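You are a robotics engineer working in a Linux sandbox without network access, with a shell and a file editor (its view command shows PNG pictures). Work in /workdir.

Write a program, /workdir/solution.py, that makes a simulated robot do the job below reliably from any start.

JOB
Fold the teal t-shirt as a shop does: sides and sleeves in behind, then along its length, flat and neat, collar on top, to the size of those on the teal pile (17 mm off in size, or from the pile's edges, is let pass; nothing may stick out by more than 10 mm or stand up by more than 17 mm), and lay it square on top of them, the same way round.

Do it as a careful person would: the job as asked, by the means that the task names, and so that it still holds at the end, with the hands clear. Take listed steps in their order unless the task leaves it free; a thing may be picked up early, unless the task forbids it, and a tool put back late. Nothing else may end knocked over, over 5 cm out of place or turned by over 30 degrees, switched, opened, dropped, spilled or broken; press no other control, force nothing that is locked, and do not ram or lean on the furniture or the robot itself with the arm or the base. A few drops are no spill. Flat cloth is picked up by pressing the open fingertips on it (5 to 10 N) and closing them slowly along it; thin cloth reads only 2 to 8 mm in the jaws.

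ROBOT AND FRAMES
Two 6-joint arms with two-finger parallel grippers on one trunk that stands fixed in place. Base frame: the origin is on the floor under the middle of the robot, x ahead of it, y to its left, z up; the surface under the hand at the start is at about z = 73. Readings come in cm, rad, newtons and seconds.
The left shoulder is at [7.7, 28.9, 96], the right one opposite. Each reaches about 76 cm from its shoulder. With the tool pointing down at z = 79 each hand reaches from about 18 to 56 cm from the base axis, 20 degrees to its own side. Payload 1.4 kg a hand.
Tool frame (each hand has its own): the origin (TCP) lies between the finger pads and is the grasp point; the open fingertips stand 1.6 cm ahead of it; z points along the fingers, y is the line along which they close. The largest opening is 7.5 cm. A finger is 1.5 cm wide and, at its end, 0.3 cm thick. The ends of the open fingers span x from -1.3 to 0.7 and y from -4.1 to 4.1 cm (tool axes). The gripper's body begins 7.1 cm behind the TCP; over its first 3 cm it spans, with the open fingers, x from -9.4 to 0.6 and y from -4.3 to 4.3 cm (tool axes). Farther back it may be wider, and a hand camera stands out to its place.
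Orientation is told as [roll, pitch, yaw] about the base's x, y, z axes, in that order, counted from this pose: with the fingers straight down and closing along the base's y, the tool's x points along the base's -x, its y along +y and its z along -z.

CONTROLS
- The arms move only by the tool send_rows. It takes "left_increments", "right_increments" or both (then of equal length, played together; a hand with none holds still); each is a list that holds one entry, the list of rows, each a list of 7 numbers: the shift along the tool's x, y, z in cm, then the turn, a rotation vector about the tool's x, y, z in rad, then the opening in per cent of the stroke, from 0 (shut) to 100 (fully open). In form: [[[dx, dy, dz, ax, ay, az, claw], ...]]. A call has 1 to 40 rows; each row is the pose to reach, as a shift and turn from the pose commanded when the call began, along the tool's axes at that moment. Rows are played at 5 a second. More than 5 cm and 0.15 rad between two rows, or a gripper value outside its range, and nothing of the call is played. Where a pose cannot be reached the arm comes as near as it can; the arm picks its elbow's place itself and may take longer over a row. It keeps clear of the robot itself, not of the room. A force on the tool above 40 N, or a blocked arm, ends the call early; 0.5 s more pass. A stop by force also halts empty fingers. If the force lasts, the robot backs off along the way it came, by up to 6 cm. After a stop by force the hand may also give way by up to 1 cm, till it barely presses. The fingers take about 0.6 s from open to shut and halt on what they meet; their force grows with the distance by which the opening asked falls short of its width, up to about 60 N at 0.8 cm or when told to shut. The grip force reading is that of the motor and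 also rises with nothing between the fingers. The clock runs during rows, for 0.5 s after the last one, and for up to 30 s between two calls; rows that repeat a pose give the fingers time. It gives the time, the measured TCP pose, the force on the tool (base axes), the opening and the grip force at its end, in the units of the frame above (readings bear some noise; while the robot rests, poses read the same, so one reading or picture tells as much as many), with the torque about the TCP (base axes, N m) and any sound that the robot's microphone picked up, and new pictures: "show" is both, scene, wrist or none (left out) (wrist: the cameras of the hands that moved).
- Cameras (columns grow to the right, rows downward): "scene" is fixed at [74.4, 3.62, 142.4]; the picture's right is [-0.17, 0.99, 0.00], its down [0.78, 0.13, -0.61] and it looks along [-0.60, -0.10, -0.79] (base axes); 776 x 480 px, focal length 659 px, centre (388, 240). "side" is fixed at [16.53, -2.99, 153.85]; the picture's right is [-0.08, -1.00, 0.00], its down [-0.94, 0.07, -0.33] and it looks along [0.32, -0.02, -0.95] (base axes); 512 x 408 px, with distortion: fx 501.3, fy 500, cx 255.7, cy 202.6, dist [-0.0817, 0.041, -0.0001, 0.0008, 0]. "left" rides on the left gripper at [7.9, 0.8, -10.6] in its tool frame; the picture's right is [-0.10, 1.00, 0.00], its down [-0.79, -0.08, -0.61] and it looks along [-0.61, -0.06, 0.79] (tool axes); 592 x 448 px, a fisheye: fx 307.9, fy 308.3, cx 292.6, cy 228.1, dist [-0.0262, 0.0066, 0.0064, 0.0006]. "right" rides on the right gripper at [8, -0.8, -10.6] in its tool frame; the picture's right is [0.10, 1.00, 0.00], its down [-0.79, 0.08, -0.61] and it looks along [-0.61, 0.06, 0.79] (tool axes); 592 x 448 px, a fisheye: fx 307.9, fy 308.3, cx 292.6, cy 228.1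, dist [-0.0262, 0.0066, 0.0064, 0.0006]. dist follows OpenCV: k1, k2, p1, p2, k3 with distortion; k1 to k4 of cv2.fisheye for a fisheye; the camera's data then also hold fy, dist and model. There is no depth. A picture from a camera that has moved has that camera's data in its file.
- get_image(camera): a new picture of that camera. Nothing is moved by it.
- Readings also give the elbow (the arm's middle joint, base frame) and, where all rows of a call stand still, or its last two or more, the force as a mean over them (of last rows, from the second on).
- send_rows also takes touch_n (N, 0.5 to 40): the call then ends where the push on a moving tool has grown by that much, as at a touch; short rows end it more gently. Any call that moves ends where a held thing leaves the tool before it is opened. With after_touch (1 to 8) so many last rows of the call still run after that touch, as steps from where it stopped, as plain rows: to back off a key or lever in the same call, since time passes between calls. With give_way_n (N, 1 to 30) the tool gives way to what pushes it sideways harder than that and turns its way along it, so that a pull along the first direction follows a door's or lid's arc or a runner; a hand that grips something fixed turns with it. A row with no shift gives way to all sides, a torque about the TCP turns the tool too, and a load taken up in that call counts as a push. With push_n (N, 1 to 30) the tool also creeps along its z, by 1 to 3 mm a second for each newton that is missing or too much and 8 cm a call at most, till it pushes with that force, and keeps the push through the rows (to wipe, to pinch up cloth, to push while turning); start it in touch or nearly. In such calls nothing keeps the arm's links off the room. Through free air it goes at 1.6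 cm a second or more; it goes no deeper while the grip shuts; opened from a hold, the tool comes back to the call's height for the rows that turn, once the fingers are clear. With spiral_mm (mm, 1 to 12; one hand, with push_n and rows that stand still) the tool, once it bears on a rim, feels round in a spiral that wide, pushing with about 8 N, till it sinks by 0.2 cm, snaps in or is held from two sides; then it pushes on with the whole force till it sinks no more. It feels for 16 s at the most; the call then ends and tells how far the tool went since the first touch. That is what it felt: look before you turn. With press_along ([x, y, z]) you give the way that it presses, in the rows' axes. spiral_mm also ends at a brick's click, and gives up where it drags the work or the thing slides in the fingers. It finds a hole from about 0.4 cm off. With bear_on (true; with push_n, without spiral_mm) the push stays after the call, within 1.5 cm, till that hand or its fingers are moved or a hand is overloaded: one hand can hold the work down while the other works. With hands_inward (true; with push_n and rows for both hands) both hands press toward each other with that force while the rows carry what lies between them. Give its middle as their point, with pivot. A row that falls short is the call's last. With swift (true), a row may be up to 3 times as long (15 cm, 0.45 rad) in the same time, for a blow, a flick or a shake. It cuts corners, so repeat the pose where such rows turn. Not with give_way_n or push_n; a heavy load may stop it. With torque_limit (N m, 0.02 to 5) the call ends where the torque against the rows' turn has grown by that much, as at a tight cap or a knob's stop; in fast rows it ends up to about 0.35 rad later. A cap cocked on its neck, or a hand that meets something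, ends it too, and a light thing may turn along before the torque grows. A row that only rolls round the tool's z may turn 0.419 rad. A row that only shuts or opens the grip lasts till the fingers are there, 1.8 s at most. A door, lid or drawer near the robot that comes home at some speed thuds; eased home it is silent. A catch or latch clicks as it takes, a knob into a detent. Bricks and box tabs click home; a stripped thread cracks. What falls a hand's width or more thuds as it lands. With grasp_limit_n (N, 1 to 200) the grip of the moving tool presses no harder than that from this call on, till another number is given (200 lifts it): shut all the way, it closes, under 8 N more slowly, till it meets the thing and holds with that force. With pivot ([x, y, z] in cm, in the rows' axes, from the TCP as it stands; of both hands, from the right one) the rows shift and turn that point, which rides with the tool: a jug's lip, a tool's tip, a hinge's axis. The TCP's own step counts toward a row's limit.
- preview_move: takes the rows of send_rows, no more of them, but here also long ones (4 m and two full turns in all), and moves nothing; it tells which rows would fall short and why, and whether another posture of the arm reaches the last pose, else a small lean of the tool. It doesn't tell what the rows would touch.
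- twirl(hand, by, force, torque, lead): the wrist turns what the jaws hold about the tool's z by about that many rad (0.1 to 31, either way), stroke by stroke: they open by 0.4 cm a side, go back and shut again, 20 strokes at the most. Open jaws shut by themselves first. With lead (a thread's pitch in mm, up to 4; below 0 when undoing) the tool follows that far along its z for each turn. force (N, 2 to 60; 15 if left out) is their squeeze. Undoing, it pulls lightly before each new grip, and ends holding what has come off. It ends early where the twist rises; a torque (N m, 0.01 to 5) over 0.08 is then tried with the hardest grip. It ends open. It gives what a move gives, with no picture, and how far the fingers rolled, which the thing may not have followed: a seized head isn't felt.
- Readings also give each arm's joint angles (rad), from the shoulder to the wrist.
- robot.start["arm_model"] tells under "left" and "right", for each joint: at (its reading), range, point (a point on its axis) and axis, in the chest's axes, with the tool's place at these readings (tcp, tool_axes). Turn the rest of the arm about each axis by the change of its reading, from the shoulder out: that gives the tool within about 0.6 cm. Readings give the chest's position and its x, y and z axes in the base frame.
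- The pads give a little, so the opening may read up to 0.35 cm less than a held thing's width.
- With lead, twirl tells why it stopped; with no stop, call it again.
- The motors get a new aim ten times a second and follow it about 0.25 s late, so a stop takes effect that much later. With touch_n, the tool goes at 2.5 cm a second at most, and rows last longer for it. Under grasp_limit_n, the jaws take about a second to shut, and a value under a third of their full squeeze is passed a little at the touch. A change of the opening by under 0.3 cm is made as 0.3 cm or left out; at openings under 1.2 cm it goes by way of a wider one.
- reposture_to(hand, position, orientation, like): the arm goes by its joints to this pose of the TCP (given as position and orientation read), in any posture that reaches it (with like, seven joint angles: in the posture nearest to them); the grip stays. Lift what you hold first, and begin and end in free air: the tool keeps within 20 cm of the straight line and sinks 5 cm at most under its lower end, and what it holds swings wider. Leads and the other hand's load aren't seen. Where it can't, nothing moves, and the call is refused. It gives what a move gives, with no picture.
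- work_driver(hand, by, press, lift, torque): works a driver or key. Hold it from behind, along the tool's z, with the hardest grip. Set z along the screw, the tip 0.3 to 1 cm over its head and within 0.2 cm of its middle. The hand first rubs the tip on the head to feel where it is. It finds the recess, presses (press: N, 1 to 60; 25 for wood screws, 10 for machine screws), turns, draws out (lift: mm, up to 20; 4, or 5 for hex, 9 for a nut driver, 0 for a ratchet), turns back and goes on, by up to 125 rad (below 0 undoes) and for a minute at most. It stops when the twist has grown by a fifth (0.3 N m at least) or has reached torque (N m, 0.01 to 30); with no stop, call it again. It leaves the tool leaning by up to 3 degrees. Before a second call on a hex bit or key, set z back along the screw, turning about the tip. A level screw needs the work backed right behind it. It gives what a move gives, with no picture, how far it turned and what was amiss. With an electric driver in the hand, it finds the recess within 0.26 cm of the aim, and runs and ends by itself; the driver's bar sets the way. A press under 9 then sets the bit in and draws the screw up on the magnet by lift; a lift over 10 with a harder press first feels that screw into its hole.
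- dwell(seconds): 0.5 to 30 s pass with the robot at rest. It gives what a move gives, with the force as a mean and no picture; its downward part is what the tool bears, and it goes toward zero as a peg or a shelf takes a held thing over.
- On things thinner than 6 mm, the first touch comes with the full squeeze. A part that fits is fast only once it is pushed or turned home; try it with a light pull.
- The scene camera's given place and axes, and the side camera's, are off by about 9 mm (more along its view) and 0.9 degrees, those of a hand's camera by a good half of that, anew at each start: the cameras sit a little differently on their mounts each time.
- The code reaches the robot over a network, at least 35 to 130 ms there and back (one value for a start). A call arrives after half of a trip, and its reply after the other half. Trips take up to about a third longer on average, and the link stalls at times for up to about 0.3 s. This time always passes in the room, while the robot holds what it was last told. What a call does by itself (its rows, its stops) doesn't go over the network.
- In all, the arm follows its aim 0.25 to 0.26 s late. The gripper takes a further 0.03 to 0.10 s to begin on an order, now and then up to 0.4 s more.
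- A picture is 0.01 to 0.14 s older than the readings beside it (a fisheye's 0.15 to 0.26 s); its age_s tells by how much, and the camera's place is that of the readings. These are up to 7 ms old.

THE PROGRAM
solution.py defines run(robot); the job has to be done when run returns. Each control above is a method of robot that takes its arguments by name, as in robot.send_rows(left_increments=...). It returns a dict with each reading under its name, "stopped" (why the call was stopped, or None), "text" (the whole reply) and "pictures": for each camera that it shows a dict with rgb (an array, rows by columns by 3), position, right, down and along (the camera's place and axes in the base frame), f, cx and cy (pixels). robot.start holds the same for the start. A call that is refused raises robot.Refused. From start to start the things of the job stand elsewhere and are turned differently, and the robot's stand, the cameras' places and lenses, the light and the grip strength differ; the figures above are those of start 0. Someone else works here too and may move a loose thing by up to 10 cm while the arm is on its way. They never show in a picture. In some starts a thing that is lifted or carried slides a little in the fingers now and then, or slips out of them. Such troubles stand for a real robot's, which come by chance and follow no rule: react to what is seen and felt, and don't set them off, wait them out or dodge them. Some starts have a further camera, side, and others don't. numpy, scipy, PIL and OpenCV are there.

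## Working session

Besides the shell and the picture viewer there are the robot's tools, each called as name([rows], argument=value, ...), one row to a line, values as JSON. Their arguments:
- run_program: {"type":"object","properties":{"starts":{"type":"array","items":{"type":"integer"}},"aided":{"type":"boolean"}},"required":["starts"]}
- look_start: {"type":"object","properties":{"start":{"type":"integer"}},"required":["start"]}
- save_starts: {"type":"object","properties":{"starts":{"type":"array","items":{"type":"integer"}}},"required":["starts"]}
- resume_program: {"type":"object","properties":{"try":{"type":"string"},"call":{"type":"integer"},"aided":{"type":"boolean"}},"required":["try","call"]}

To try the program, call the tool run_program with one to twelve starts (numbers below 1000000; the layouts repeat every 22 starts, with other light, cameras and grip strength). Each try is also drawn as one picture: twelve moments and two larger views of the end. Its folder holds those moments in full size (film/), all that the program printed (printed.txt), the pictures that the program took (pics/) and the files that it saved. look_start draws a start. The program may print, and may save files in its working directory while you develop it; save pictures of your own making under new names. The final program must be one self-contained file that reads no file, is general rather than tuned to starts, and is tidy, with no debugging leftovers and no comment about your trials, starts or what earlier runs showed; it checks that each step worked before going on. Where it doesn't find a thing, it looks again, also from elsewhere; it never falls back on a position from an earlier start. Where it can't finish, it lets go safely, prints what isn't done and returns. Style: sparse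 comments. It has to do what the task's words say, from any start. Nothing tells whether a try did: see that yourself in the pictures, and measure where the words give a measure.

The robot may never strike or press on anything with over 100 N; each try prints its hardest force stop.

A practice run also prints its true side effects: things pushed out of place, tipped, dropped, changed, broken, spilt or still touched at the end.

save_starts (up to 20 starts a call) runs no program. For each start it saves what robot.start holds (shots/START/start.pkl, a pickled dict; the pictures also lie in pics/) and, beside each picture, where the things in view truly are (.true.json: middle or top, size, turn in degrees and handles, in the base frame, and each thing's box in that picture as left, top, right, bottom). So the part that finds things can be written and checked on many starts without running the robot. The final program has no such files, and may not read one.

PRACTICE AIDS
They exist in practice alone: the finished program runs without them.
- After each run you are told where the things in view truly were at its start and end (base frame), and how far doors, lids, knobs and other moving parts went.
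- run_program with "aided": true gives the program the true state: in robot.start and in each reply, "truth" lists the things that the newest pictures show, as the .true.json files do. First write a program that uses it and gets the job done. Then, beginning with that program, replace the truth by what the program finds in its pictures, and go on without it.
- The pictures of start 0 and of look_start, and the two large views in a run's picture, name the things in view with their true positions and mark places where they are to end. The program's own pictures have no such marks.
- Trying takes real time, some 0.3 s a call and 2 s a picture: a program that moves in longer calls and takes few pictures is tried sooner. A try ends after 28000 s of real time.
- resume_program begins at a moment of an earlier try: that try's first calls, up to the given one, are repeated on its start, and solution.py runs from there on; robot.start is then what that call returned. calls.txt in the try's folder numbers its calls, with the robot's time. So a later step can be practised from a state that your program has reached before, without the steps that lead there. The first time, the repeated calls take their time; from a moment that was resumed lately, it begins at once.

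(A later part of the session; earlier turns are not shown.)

View /workdir/dev/m.png

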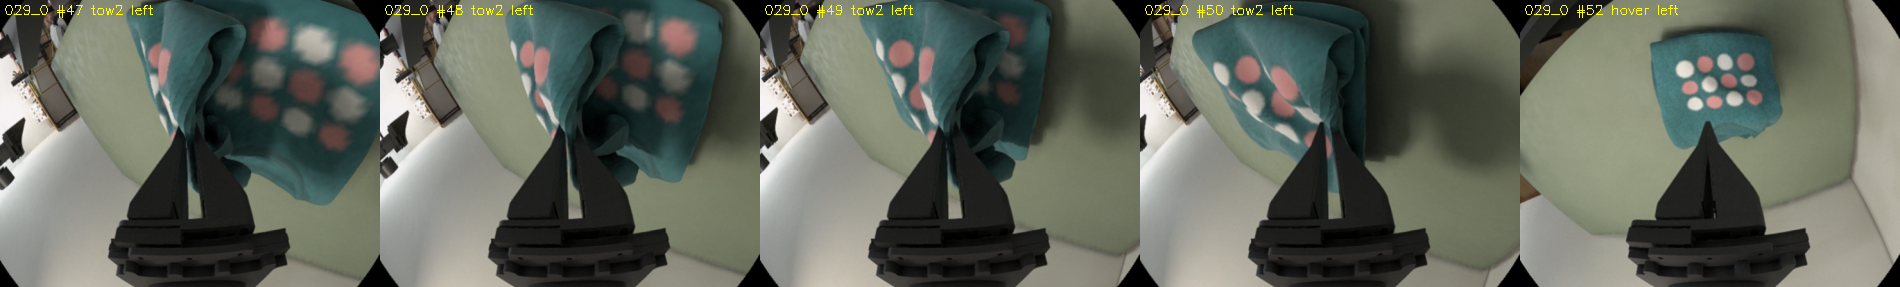

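```bash
cd /workdir; cat mk.sh; wc src/*.py; cat src/a_head.py
```

```text
#!/bin/bash
cd /workdir/src; cat a_head.py b_vision.py c_job.py dbg.py "$@" > ../solution.py
  312  1832 13761 src/a_head.py
  329  2126 16524 src/b_vision.py
  357  2434 18636 src/c_job.py
   70   481  4319 src/dbg.py
   10    63   433 src/x1.py
    9    58   450 src/x2.py
   25   329  2068 src/x3.py
   27   187  1388 src/x4.py
  125  1483  9127 src/x5.py
   35   347  2329 src/x6.py
   33   368  2473 src/x7.py
  118  1610  9196 src/xb.py
 1450 11318 80704 total
"""Fold the teal t-shirt as a shop does and lay it on the teal pile. Lengths in cm, forces in N."""
import re
from collections import namedtuple

import cv2
import numpy as np
from scipy.interpolate import PchipInterpolator
from scipy.ndimage import binary_dilation, map_coordinates
from scipy.optimize import least_squares, nnls

rad = np.radians
HANDS = ('left', 'right')
SIGN = {'left': 1, 'right': -1}
OTHER = {'left': 'right', 'right': 'left'}
UP = np.array([0., 0., 1.])
TABLE = 73.0

DOWN = np.diag([-1., 1., -1.])
TIP = np.array([0.35, 0., 1.6])
STROKE = 7.5
HELD = 0.12
JOINTS = [0, 1, 3, 4, 5, 6]
FRICTION = rad([0.4, 1.5, 1.0, 1.15, 0.6, 0.9])
SAG = rad([0., -0.25, 0., 0., 0., 0.])
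STIFFNESS = np.array([8000., 8000., 8000., 1000., 1000., 1000.])

# The shirt's own axes: u from the middle of the hem to the collar, v to the left.
NECK, MIDDLE, GYRATION = 43.4, 21.5, 15.5
HALF_WIDTH, HALF_LENGTH, PILE_HEIGHT = 9.45, 11.45, 4.2
CREASE, CENTRE, PACKET_HEIGHT = 22.1, 33.55, 2.4
# Half outlines; each corner is u, v, how far each of these may be off, and the radius of the edge.
COLLAR = [(43.65, 6.9, .2, .2, .25), (45., 5.3, .2, .2, .25), (43.75, 2.8, .2, .2, .25), (NECK, 0., .2, .2, .25)]
OPEN = [(0., 0., .25, .1, .25), (0., 8.3, .25, .1, .25), (0., 16.65, .25, .5, .25), (8.8, 16.65, .1, .4, .25),
        (17.6, 16.65, .1, .3, .25), (26.4, 16.62, .2, .2, .25), (24.55, 20.3, .4, .4, .25),
        (34.15, 26.1, .4, .4, .25), (37.6, 20.3, .3, .2, .25), (40., 15.9, .2, .2, .25),
        (41.1, 13.4, .2, .2, .25)] + COLLAR
SHOULDER = [(32., HALF_WIDTH, .1, 1., .9), (42.5, HALF_WIDTH, .6, 1., .6)] + COLLAR
TUCKED = [(0., 0., .4, .1, .3), (0., HALF_WIDTH, .7, 1., .7), (10.5, HALF_WIDTH, .1, 1., .9),
          (21., HALF_WIDTH, .1, 1., .9)] + SHOULDER
DOUBLED = [(CREASE, 0., 1.5, .1, 1.8), (CREASE, HALF_WIDTH, 1.5, 1., 1.5)] + SHOULDER
STAGES = {'flat': (OPEN, OPEN), 'half': (TUCKED, OPEN), 'strip': (TUCKED, TUCKED), 'packet': (DOUBLED, DOUBLED)}
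# The print on a folded shirt, from the middle of that shirt.
DOTS = np.array([(u, v) for u in (-0.9, -4.3, -7.8) for v in (5.3, 1.85, -1.6, -5.15)])
DOT_DEPTHS = np.tile([0.35, 0.8, 0.85, 0.55], 3)
DOT_RADIUS = 1.4


class Setback(Exception):
    """A step did not work; the hands have to come clear and look again."""


class Impasse(Exception):
    """The job cannot be finished."""


def mat(v):
    return cv2.Rodrigues(np.asarray(v, float))[0]


def vec(R):
    return cv2.Rodrigues(np.ascontiguousarray(R))[0].ravel()


def unit(v):
    return np.asarray(v, float) / np.linalg.norm(v)


def level(v):
    return unit(np.asarray(v) * [1, 1, 0])


def blend(A, B, k):
    return A @ mat(vec(A.T @ B) * np.clip(k, 0, 1))


def tool(yaw=0., lean=(0., 0.)):
    """Fingers down, turned by yaw, with the wrist tipped toward the level vector lean (rad)."""
    return mat([-lean[1], lean[0], 0]) @ mat(yaw * UP) @ DOWN


def clearance(R, gap):
    """How far the lowest corner of the fingertips lies under the point between them."""
    return -min((R @ [x, y, 0])[2] for x in (-0.5, 1.0) for y in (-gap / 2 - 0.1, gap / 2 + 0.1))


def curve(way, count):
    """Even steps along a smooth curve; the first two columns of way measure its length."""
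    way = np.array(way, float)
    s = np.r_[0, np.cumsum(np.linalg.norm(np.diff(way[:, :2], axis=0), axis=1))]
    return PchipInterpolator(s, way)(np.linspace(0, s[-1], count + 1)[1:])


class Frame:
    """Level axes u and v; calling it gives a point in the base frame."""

    def __init__(self, origin, yaw):
        self.o, self.yaw = np.array(origin, float), yaw
        self.u = np.array([np.cos(yaw), np.sin(yaw), 0.])
        self.v = np.cross(UP, self.u)

    def __call__(self, u, v, z=0.):
        return self.o + np.multiply.outer(u, self.u) + np.multiply.outer(v, self.v) + np.multiply.outer(z, UP)

    def local(self, points):
        return (points - self.o) @ np.c_[self.u, self.v]

    def at(self, u, v, z=0., turn=0.):
        return Frame(self(u, v, z), self.yaw + turn)

    def tool(self, ahead=0., left=0., turn=0.):
        return tool(self.yaw + rad(turn), rad(ahead) * self.u + rad(left) * self.v)

    def slid(self, twist):
        yaw = self.yaw + twist[2] / GYRATION
        middle = self(MIDDLE, 0) + mat((self.yaw + yaw) / 2 * UP) @ [twist[0], twist[1], 0]
        return Frame(Frame(middle, yaw)(-MIDDLE, 0), yaw)

    def twist_to(self, other):
        shift = (other(MIDDLE, 0) - self(MIDDLE, 0)) @ mat((self.yaw + other.yaw) / 2 * UP)
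        return np.r_[shift[:2], GYRATION * (other.yaw - self.yaw)]


Step = namedtuple('Step', 'tip R gap push', defaults=(None, None, None, 0.))


class Arm:
    """An arm's kinematics and camera, with what is known of the errors of its readings."""

    def __init__(self, hand, start):
        model, chest = start['arm_model'][hand], np.array(start['chest position'])
        self.at = np.array(model['at'])[JOINTS]
        self.low, self.high = np.array(model['range'])[JOINTS].T
        self.points = np.array(model['point'])[JOINTS] + chest
        self.axes = np.array([unit(a) for a in np.array(model['axis'])[JOINTS]])
        self.R0 = mat(vec(np.array(model['tool_axes']).T @ DOWN)) @ DOWN
        self.tip0 = np.array(model['tcp']) + chest + self.R0 @ TIP
        self.q, self.aim, self.gap = self.at.copy(), self.at.copy(), start[hand + '_width']
        self.shift, self.twist = np.zeros(3), np.zeros(6)
        self.lag, self.load = np.zeros(6), np.zeros(6)
        self.goal = Step(*self.pose(), self.gap)
        picture = start['pictures'][hand]
        self.lens = self.R0.T @ (picture['position'] - self.tip0)
        self.lens_axes = self.R0.T @ np.c_[picture['right'], picture['down'], picture['along']]
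        self.align_camera(picture)

    def chain(self, q):
        R, t, points, axes = np.eye(3), np.zeros(3), [], []
        for point, axis, angle in zip(self.points, self.axes, q - self.at):
            points.append(R @ point + t)
            axes.append(R @ axis)
            turn = mat(axis * angle)
            t, R = t + R @ (point - turn @ point), R @ turn
        return R @ self.tip0 + t, R @ self.R0, np.array(points), np.array(axes)

    def pose(self):
        return self.chain(self.q)[0] + self.shift, self.chain(self.q + self.twist)[1]

    def solve(self, tip, R, q):
        """The joint angles nearest to a pose, and what is left of the error."""
        low, high = self.low + 0.04, self.high - 0.04
        low[2] = 0.4
        for _ in range(60):
            now, _, points, axes = self.chain(q)
            J = np.vstack([np.cross(axes, now - points).T, 3 * axes.T])
            error = np.r_[tip - now - self.shift, 3 * vec(R @ self.chain(q + self.twist)[1].T)]
            step = J.T @ np.linalg.solve(J @ J.T + 0.3 * np.eye(6), error)
            stuck = ((q <= low) & (step < 0)) | ((q >= high) & (step > 0))
            if stuck.any():
                J = J * ~stuck
                step = J.T @ np.linalg.solve(J @ J.T + 0.3 * np.eye(6), error)
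            if np.abs(step).max() < 1e-4:
                break
            q = np.clip(q + step * min(1, 0.3 / np.abs(step).max()), low, high)
        return q, np.linalg.norm(error)

    def outward(self, tip):
        return level(tip - self.points[0])

    def reaches(self, tip, R, spare):
        return self.solve(tip + spare * self.outward(tip), R, self.at)[1] < 0.01

    def least(self, tip, posture, least=0, most=45, spare=1.5):
        """The first angle from least to most for whose posture the arm reaches tip."""
        return next((t for t in range(least, most, 3) if self.reaches(tip, posture(t), spare)), most)

    def leaning(self, tip, posture, *limits, **spare):
        return posture(self.least(tip, posture, *limits, **spare))

    def align_camera(self, picture):
        """Correct the camera's place on the hand by where it sees the open fingertips."""
        tips = np.array([[0.35, y, 0] for y in (-self.gap / 2 - 0.17, self.gap / 2 + 0.17)])

        def expected(d):
            return pixels(picture, (tips - self.lens - d[:3]) @ mat(d[3:]) @ self.lens_axes)

        seen = [fingertip(picture['rgb'], near, side) for near, side in zip(expected(np.zeros(6)), (1, -1))]
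        if all(s is not None for s in seen):
            d = least_squares(lambda d: np.r_[(expected(d) - seen).ravel() / 0.7, d[:3] / 0.3, d[3:] / 0.005],
                              np.zeros(6)).x
            self.lens, self.lens_axes = self.lens + d[:3], mat(d[3:]) @ self.lens_axes

    def adopt(self, view):
        """Take over the hand's pose as a fit has found it; the height stays as the joints read it."""
        tip = self.chain(view.q)[0]
        ray = view.R @ view.lens
        k = (tip[2] - view.tip[2]) * ray[2] / (ray[2] ** 2 + 25)
        twist = np.zeros(6)
        for _ in range(4):
            _, R, _, axes = self.chain(view.q + twist)
            twist[3:] += np.linalg.solve(axes[3:].T, vec(view.R @ R.T))
        self.errors = (view.tip + k * ray - tip) * [1, 1, 0], twist, view.lens * (1 - k)

    @property
    def errors(self):
        return self.shift, self.twist, self.lens

    @errors.setter
    def errors(self, errors):
        self.shift, self.twist, self.lens = errors
        self.goal = Step(*self.pose(), self.goal.gap)

    def line(self, way, stride=3., turn=0.11):
        """Even steps from the present goal through the steps of way, whose empty fields stay as they are."""
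        last, path = self.goal, []
        for step in way:
            step = Step(*(old if new is None else new for old, new in zip(last, step)))
            move, spin = step.tip - last.tip, vec(last.R.T @ step.R)
            count = int(max(1, np.ceil(max(np.linalg.norm(move) / stride, np.linalg.norm(spin) / turn,
                                           abs(step.gap - last.gap) / 1.875, (step.push - last.push) / 1.8))))
            path += [Step(last.tip + k * move, last.R @ mat(k * spin), last.gap + k * (step.gap - last.gap),
                          last.push + k * (step.push - last.push)) for k in np.arange(1, count + 1) / count]
            last = step
        return path

    def rows(self, path):
        """Rows for send_rows that lead the soft joints by their friction, their sag and the push asked for."""
        tip0, R0 = self.chain(self.aim)[:2]
        if self.goal.push > 0:
            q = self.solve(self.goal.tip, self.goal.R, self.q)[0]
        else:
            q = self.q
            self.lag = np.clip(self.aim - q - SAG - self.load, -1.3 * FRICTION, 1.3 * FRICTION)
        rows = []
        for step in path:
            before, q = q, self.solve(step.tip, step.R, q)[0]
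            way = np.sign(q - before)
            lag = way * np.maximum(FRICTION, self.lag * way)
            self.lag = self.lag + (lag - self.lag) * (1 - np.exp(-np.abs(q - before) / rad(0.25)))
            tip, _, points, axes = self.chain(q)
            self.load = -step.push * np.cross(axes, tip - points)[:, 2] / STIFFNESS
            self.aim = np.clip(q + SAG + self.lag + self.load, self.low + 0.01, self.high - 0.01)
            tip, R = self.chain(self.aim)[:2]
            opening = np.clip(100 * step.gap / STROKE, 0, 100)
            rows.append(np.r_[R0.T @ (tip - R @ TIP - tip0 + R0 @ TIP), vec(R0.T @ R), opening])
        self.goal = path[-1]
        return np.array(rows)

    def halt(self):
        self.aim, self.load = self.q.copy(), np.zeros(6)
        self.goal = Step(*self.pose(), self.goal.gap)


def is_swift(rows):
    rows = np.vstack([np.zeros(7), rows])
    return any(np.linalg.norm(b[:3] - a[:3]) > 4.95 or np.linalg.norm(vec(mat(a[3:6]).T @ mat(b[3:6]))) > 0.148
               for a, b in zip(rows, rows[1:]))


class Hands:
    def __init__(self, robot):
        self.robot = robot
        self.arms = {h: Arm(h, robot.start) for h in HANDS}

    def __getitem__(self, hand):
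        return self.arms[hand]

    def send(self, paths, options):
        rows = {h: self[h].rows(path) for h, path in paths.items()}
        if any(is_swift(r) for r in rows.values()):
            options = dict(options, swift=True)
        reply = self.robot.send_rows(**{h + '_increments': [r.tolist()] for h, r in rows.items()}, **options)
        for h, arm in self.arms.items():
            arm.q, arm.gap = np.array(reply[h + '_joint angles'])[JOINTS], reply[h + '_width']
        return reply

    def play(self, paths, look=False, holding=(), **options):
        """Play the hands' paths together; with look, return what their cameras see at the end."""
        count = max(map(len, paths.values()))
        paths = {h: path + path[-1:] * (count - len(path)) for h, path in paths.items()}
        done = 0
        while done < count:
            if look and count - done <= 40:
                options['show'] = 'wrist'
            reply = self.send({h: path[done:done + 40] for h, path in paths.items()}, options)
            stop = reply['stopped'] or ('out of reach' in reply['text'] and 'a pose was out of reach')
            if stop:
                for h in paths:
                    self[h].halt()
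                if 'left the tool' not in stop:
                    raise Setback(stop)
            if any(self[h].gap < HELD for h in holding):
                raise Setback('the cloth is not in the fingers')
            row = re.search(r'row (\d+)', stop) if stop else None
            done += 40 if not stop else max(1, int(row.group(1)) - 1) if row else 1
        if look:
            return [View(reply['pictures'][h], self[h]) for h in paths]

    def go(self, ways, stride=3., turn=0.11, rest=0, **options):
        paths = {h: self[h].line(way, stride, turn) for h, way in ways.items()}
        return self.play({h: path + path[-1:] * rest for h, path in paths.items()}, **options)
```

```bash
cd /workdir; cat src/b_vision.py
```

```text
def pixels(picture, points):
    """Where points given in a fisheye camera's own axes lie in its picture."""
    x, y, z = np.moveaxis(points, -1, 0)
    r = np.hypot(x, y) + 1e-9
    angle = np.minimum(np.arctan2(r, z), 1.5)
    scale = angle * np.polyval(np.r_[picture['dist'][3::-1], 1], angle ** 2) / r
    return np.stack([picture['cx'] + picture['f'] * x * scale, picture['cy'] + picture['fy'] * y * scale], -1)


def peak(score):
    """Column, row and height of the highest inner point of an array, between the cells."""
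    row, col = np.add(np.unravel_index(score[1:-1, 1:-1].argmax(), np.subtract(score.shape, 2)), 1)

    def between(a, b, c):
        return np.clip((a - c) / (2 * (a - 2 * b + c) - 1e-9), -1, 1)

    return (col + between(*score[row, col - 1:col + 2]), row + between(*score[row - 1:row + 2, col]),
            score[row, col])


def fingertip(rgb, near, side, reach=26):
    corners = np.array([(-2, 1.5), (0, 0), (2.5, 0.5), (6.5, 16), (8, 50), (-33, 50), (-26, 38)])
    wedge = np.zeros((256, 240), np.uint8)
    cv2.fillPoly(wedge, [((corners * [side, 1] + [30.5, 14.5]) * 4 - 0.5).round().astype(np.int32)], 255)
    wedge = cv2.resize(wedge, (60, 64), interpolation=cv2.INTER_AREA).astype(np.float32)
    wedge = cv2.GaussianBlur(wedge, (0, 0), 0.8)[4:44, 8:52]
    x, y = near.round().astype(int)
    dark = -np.log(rgb[y - 10 - reach:y + 30 + reach, x - 22 - reach:x + 22 + reach, 1].astype(np.float32) + 8)
    col, row, score = peak(cv2.matchTemplate(dark, wedge, cv2.TM_CCOEFF_NORMED))
    return np.array([x + col - reach, y + row - reach]) if score > 0.7 else None


class View:
    """A hand camera's picture, sorted by colour, with the pose of the hand that took it."""

    def __init__(self, picture, arm):
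        self.picture, self.arm, self.q = picture, arm, arm.q.copy()
        self.tip, self.R = arm.pose()
        self.lens, self.moved, self.agreement = arm.lens, np.zeros(6), 0.
        red, green, blue = np.moveaxis(cv2.GaussianBlur(picture['rgb'].astype(np.float32), (0, 0), 0.8) + 3, -1, 0)
        tint, cool = np.log(green / red), np.log(blue / green)
        top = ground((20, 76), (-46, 66), TABLE, 0.7)
        t, c, g = (self.on(image, top) for image in (tint, cool, green))
        top = (t - c > 0.1) & (c < -0.06) & (c > -0.45) & (t > -0.2) & (t < 0.25) & (g > 35)
        t, c, g = (np.median(x[top]) for x in (t, c, g)) if top.any() else (0.05, -0.2, 120)
        self.tint, cool, self.red = tint - t, cool - c, np.log(red)
        self.teal = (self.tint > 0.19) & (cool > 0.03) & (green > 18)
        self.table = (np.abs(self.tint) < 0.1) & (np.abs(cool) < 0.085) & (green > 22)
        self.lit = self.table & (green > 0.4 * g)
        self.print = (self.tint < 0.19) & (cool > 0.06) & (red > 0.4 * g)

    @property
    def eye(self):
        return self.tip + self.R @ self.lens

    def project(self, points):
        return pixels(self.picture, (points - self.eye) @ self.R @ self.arm.lens_axes)

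    def sample(self, image, at, order=1):
        return map_coordinates(image.astype(np.float32), [at[..., 1], at[..., 0]], order=order, cval=0)

    def on(self, image, points):
        return self.sample(image, self.project(points))

    def move(self, step):
        self.tip, self.R, self.moved = self.tip + step[:3], mat(step[3:]) @ self.R, self.moved + step


class Shape:
    """Corners in a frame, each free to give a little, and the points between them that a camera can see."""

    def __init__(self, frame, nominal, give, mix):
        self.frame, self.nominal, self.give, self.mix = frame, nominal, give, mix
        self.offset = np.zeros_like(nominal)

    @property
    def corners(self):
        return self.nominal + self.offset

    def move(self, step):
        self.frame = Frame(self.frame.o + [step[0], step[1], 0], self.frame.yaw + step[2])
        self.offset = self.offset + step[3:].reshape(2, -1).T

    def fit(self, views, reaches, doubt=(0.4, 1.5)):
        """Adjust the shape and the hands' poses (in doubt by so many cm and degrees) to what the views show."""
        size = 3 + self.offset.size
        spread = np.r_[10., 10., 0.3, self.give.T.ravel(), np.tile(np.repeat([doubt[0], rad(doubt[1])], 3), len(views))]
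        for reach in reaches:
            matches = [self.match(view, reach) for view in views]
            for _ in range(3):
                normal = np.diag(spread ** -2.)
                pull = np.concatenate([np.zeros(3), self.offset.T.ravel()] + [v.moved for v in views]) / spread ** 2
                for i, (view, (index, seen, across)) in enumerate(zip(views, matches)):
                    points = self.points(view)[index]
                    miss, *nudged = (((view.project(points + d) - seen) * across).sum(1)
                                     for d in np.vstack([np.zeros(3), 0.01 * np.eye(3)]))
                    slope = (np.stack(nudged, 1) - miss[:, None]) / 0.01
                    J = np.zeros((len(index), len(spread)))
                    J[:, :size] = np.c_[slope[:, :2], np.cross(points - self.frame.o, slope)[:, 2],
                                        (slope @ self.frame.u)[:, None] * self.mix[index],
                                        (slope @ self.frame.v)[:, None] * self.mix[index]]
                    J[:, size + 6 * i:size + 6 * i + 6] = -np.c_[slope, np.cross(points - view.tip, slope)]
                    weight = 1 / ((reach / 6 + 0.3) ** 2 + 0.06 ** 2 * (slope ** 2).sum(1) + miss ** 2)
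                    normal += J.T @ (weight[:, None] * J)
                    pull += J.T @ (weight * miss)
                step = -np.linalg.solve(normal, pull)
                self.move(step[:size])
                for view, part in zip(views, step[size:].reshape(-1, 6)):
                    view.move(part)
        for view in views:
            view.agreement = self.agreement(view)
        return self


class Outline(Shape):
    """The shirt's outline at one of the STAGES."""

    def __init__(self, stage, frame):
        left, right = STAGES[stage]
        table = np.array(left + [(u, -v, *rest) for u, v, *rest in right[-2:0:-1]])
        self.stage, count, mix, self.side = stage, len(table), [], []
        for i in range(count):
            parts = max(1, round(np.linalg.norm(table[(i + 1) % count, :2] - table[i, :2])))
            for k in (np.arange(parts) + 0.5) / parts:
                mix.append((1 - k) * np.eye(count)[i] + k * np.eye(count)[(i + 1) % count])
                self.side.append(i)
        super().__init__(frame, table[:, :2], table[:, 2:4], np.array(mix))
        self.radius = (self.mix @ table[:, 4])[:, None]
        self.used = np.ones(len(mix), bool)

    def normals(self):
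        along = (np.roll(self.corners, -1, 0) - self.corners)[self.side]
        along /= np.linalg.norm(along, axis=1)[:, None]
        return np.outer(along[:, 0], self.frame.v) - np.outer(along[:, 1], self.frame.u)

    def points(self, view):
        """Where the lines of sight graze the rounded edge."""
        out = self.normals()
        core = self.frame(*(self.mix @ self.corners).T) + self.radius * (UP - out)
        across, down = ((core - view.eye) * out).sum(1)[:, None], (core - view.eye)[:, 2:]
        return core + self.radius * (across * UP - down * out) / np.hypot(across, down)

    def across(self, view):
        points, out = self.points(view), self.normals()
        at = view.project(points)
        along = view.project(points + 0.1 * np.cross(out, UP)) - at
        across = np.c_[along[:, 1], -along[:, 0]] / (np.linalg.norm(along, axis=1)[:, None] + 1e-9)
        return at, across * np.sign(((view.project(points + 0.1 * out) - at) * across).sum(1))[:, None]

    def match(self, view, reach):
        """The nearest steps from teal to table, across the outline."""
        at, across = self.across(view)
        s = np.arange(-reach - 4., reach + 5.)
        line = at[:, None] + s[None, :, None] * across[:, None]
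        tint, teal, table = view.sample(view.tint, line), *(view.sample(m, line, 0) > 0 for m in (view.teal, view.table))
        edge = teal[:, 1:-7] & teal[:, 2:-6] & teal[:, 4:-4] & ~teal[:, 5:-3] & table[:, 7:-1] & table[:, 8:]
        index = np.flatnonzero(edge.any(1) & self.used)
        k = np.where(edge[index], np.abs(s[4:-4]), np.inf).argmin(1) + 4
        near = tint[index[:, None], k[:, None] + np.arange(-3, 5)]
        inside, outside = near[:, :2].mean(1)[:, None], near[:, 6:].mean(1)[:, None]
        offset = s[k] - 1.5 + np.clip((near[:, 2:6] - outside) / (inside - outside + 1e-6), 0, 1).sum(1)
        return index, at[index] + offset[:, None] * across[index], across[index]

    def agreement(self, view):
        """The share of the outline in sight that lies on an edge."""
        at, across = self.across(view)
        clear = self.used.copy()
        for s in (-12, -6, 6, 12):
            clear &= view.sample(view.teal | view.lit, at + s * across, 0) > 0
        return clear[self.match(view, 6)[0]].sum() / (clear.sum() + 3)

    def edge(self, u, sign):
        """How far to one side the outline lies at u, below the sleeves."""
        corners = self.corners[(self.nominal[:, 1] * sign > 9) & (self.nominal[:, 1] * sign < 17)]
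        corners = corners[corners[:, 0].argsort()]
        return sign * np.interp(u, *corners.T)

    def axis(self, near, far):
        """The frame midway between the sides, from u = near to far."""
        u = np.linspace(near, far, 7)
        slope, v = np.polyfit(u, (self.edge(u, 1) - self.edge(u, -1)) / 2, 1)
        return Frame(self.frame(0, v), self.frame.yaw + np.arctan(slope))

    def middle(self):
        """The frame at the middle of the folded shirt."""
        axis = self.axis(CREASE, 42)
        return axis.at((self.end(axis, 0) + axis.local(self.neck())[0] + CENTRE + HALF_LENGTH - NECK) / 2, 0)

    def end(self, frame, v):
        """Where the near end lies along a frame, at v."""
        corners = frame.local(self.frame(*self.corners[self.nominal[:, 0] == self.nominal[0, 0]].T))
        corners = corners[corners[:, 1].argsort()]
        return np.interp(v, corners[:, 1], corners[:, 0])

    def neck(self):
        return self.frame(*self.offset[self.nominal[:, 0] >= NECK].mean(0) + [NECK, 0])

    def near(self, u, v):
        """How far the outline has given next to a point."""
        return (self.mix @ self.offset)[np.linalg.norm(self.mix @ self.nominal - [u, v], axis=1).argmin()]


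class Print(Shape):
    """The dots on a folded shirt."""

    def __init__(self, frame, give=0.03):
        super().__init__(frame, DOTS, np.full(DOTS.shape, give), np.eye(len(DOTS)))

    def points(self, view):
        return self.frame(*self.corners.T, -DOT_DEPTHS)

    def match(self, view, reach, cell=0.1):
        half = round(1.25 * DOT_RADIUS / cell)
        r = np.hypot(*np.mgrid[-half:half + 1, -half:half + 1]) * cell
        disc = cv2.GaussianBlur((r < DOT_RADIUS).astype(np.float32), (0, 0), 1.5)
        span = half + round(min(1.6, 0.4 + reach / 10) / cell)
        v, u = np.meshgrid(*[np.arange(-span, span + 1) * cell] * 2)
        index, seen = [], []
        for i, dot in enumerate(self.points(view)):
            patch = Frame(dot, self.frame.yaw)
            at = view.project(patch(u, v))
            col, row, score = peak(cv2.matchTemplate(view.sample(view.red, at), disc, cv2.TM_CCOEFF_NORMED))
            around = np.s_[round(row):round(row) + 2 * half + 1, round(col):round(col) + 2 * half + 1]
            if score > 0.7 and view.sample(view.teal | view.print, at[around]).mean() > 0.85:
                index += [i, i]
                seen += [view.project(patch((row + half - span) * cell, (col + half - span) * cell))] * 2
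        return np.array(index, int), np.reshape(seen, (-1, 2)), np.tile(np.eye(2), (len(index) // 2, 1))

    def agreement(self, view):
        return len(self.match(view, 2)[0]) / DOTS.size


def polygon(corners, yaw, half, cell):
    """A mask with x down and y across whose middle cell is the origin of the corners."""
    mask = np.zeros((2 * half + 1, 2 * half + 1), np.uint8)
    at = Frame(np.zeros(3), yaw)(*np.transpose(corners))[:, 1::-1] / cell + half
    cv2.fillPoly(mask, [(at * 16).round().astype(np.int32)], 255, cv2.LINE_AA, 4)
    return mask.astype(np.float32) / 255


def ground(xs, ys, z, cell):
    x, y = np.meshgrid(np.arange(*xs, cell), np.arange(*ys, cell), indexing='ij')
    return np.dstack([x, y, np.full(x.shape, z)])


def cloth_map(views, grid, pile):
    """1 where the views show teal and -1 where they show the table, and the print; the pile is left out."""
    teal, table, dots = (sum(v.on(getattr(v, name), grid) for v in views) for name in ('teal', 'lit', 'print'))
    apart = (np.abs(pile.local(grid)) > [HALF_LENGTH + 3, HALF_WIDTH + 3]).any(-1)
    return (teal - table) / np.maximum(teal + table, 1) * apart, dots / len(views) * apart


def box(near, far, half):
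    return np.array([(near, half), (far, half), (far, -half), (near, -half)])


def search(grid, yaws, layers):
    """The best score and frame; layers(yaw) gives pairs of a map over the grid and a mask to lay on it."""
    found = []
    for yaw in yaws:
        score = sum(cv2.filter2D(image.astype(np.float32), -1, mask, borderType=cv2.BORDER_CONSTANT)
                    for image, mask in layers(yaw))
        at = np.unravel_index(score.argmax(), score.shape)
        found.append((score[at], Frame(grid[at], yaw)))
    return max(found, key=lambda pair: pair[0])


def find_shirt(views, pile, stages=STAGES):
    """The stage and place that cover most teal and least table; the print tells a folded shirt's way round."""
    grid = ground((5, 95), (-55, 70), TABLE + 1, 1.)
    cloth, dots = cloth_map(views, grid, pile)
    best, shirt = 200, None
    for stage in stages:
        folded = stage == 'packet'
        middle = CENTRE if folded else MIDDLE
        corners = Outline(stage, None).nominal - [middle, 0]

        def layers(yaw):
            yield cloth, polygon(corners, yaw, 31, 1.)
            if folded:
                yield dots, polygon(box(-10, 1, 7), yaw, 15, 1.) - polygon(box(1, 12, 7), yaw, 15, 1.)

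        score, frame = search(grid, rad(np.arange(-180, 180, 4) if folded else np.arange(-48, 49, 3)), layers)
        if score > best:
            best, shirt = score, Outline(stage, frame.at(-middle, 0, -1))
    return shirt


def misfit(shirt, views, pile):
    """The area of cloth outside the outline and of bare table inside it."""
    local = ground((-12, 58), (-35, 35), 0., 0.5)
    cloth, _ = cloth_map(views, shirt.frame(local[..., 0], local[..., 1], 0.5), pile)
    inside = polygon(shirt.corners - [23, 0], 0., 70, 0.5)[:-1, :-1] > 0.5
    outside, inside = (~binary_dilation(m, iterations=4) for m in (inside, ~inside))
    return 0.25 * ((cloth[outside] > 0.9).sum() + (cloth[inside] < -0.9).sum())


def find_pile(view, centre, radius):
    """The middle of the pile's top, if its print is seen near centre."""
    cell, span = 0.5, np.array([-1, 1]) * (radius + 12)
    grid = ground(centre[0] + span, centre[1] + span, TABLE + PILE_HEIGHT - DOT_DEPTHS.mean(), cell)
    teal, table, dots = (view.on(m, grid) for m in (view.teal, view.table, view.print))
    ring = DOT_RADIUS * np.array([(np.cos(a), np.sin(a)) for a in np.arange(12) * np.pi / 6])

    def layers(yaw):
        spots = sum(polygon(dot + ring, yaw, 30, cell) for dot in DOTS)
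        plain = polygon(box(1 - HALF_LENGTH, HALF_LENGTH - 1, HALF_WIDTH - 1), yaw, 30, cell) - spots
        return (dots - teal, spots / spots.sum()), (teal - table - dots, plain / plain.sum())

    score, frame = search(grid, rad(np.arange(-60, 61, 3)), layers)
    return frame.at(0, 0, DOT_DEPTHS.mean()) if score > 1 else None


def chest(view, frame, margin=0.):
    """The colours on the printed part of the folded shirt, seen from straight above."""
    local = ground((-9.5 - margin, 3 + margin), (-7.5 - margin, 7.5 + margin), 0., 0.25)
    return view.on(np.clip(view.tint, -0.4, 0.4), frame(local[..., 0], local[..., 1], PACKET_HEIGHT))


def find_again(pattern, view, near, margin=10.):
    """The frame of the folded shirt whose chest looked like pattern, and how well it matches."""
    found = []
    for turn in rad(np.arange(-45, 46)):
        frame = near.at(0, 0, 0, turn)
        col, row, score = peak(cv2.matchTemplate(chest(view, frame, margin), pattern, cv2.TM_CCOEFF_NORMED))
        found.append((score, frame.at(0.25 * row - margin, 0.25 * col - margin)))
    return max(found, key=lambda pair: pair[0])
```

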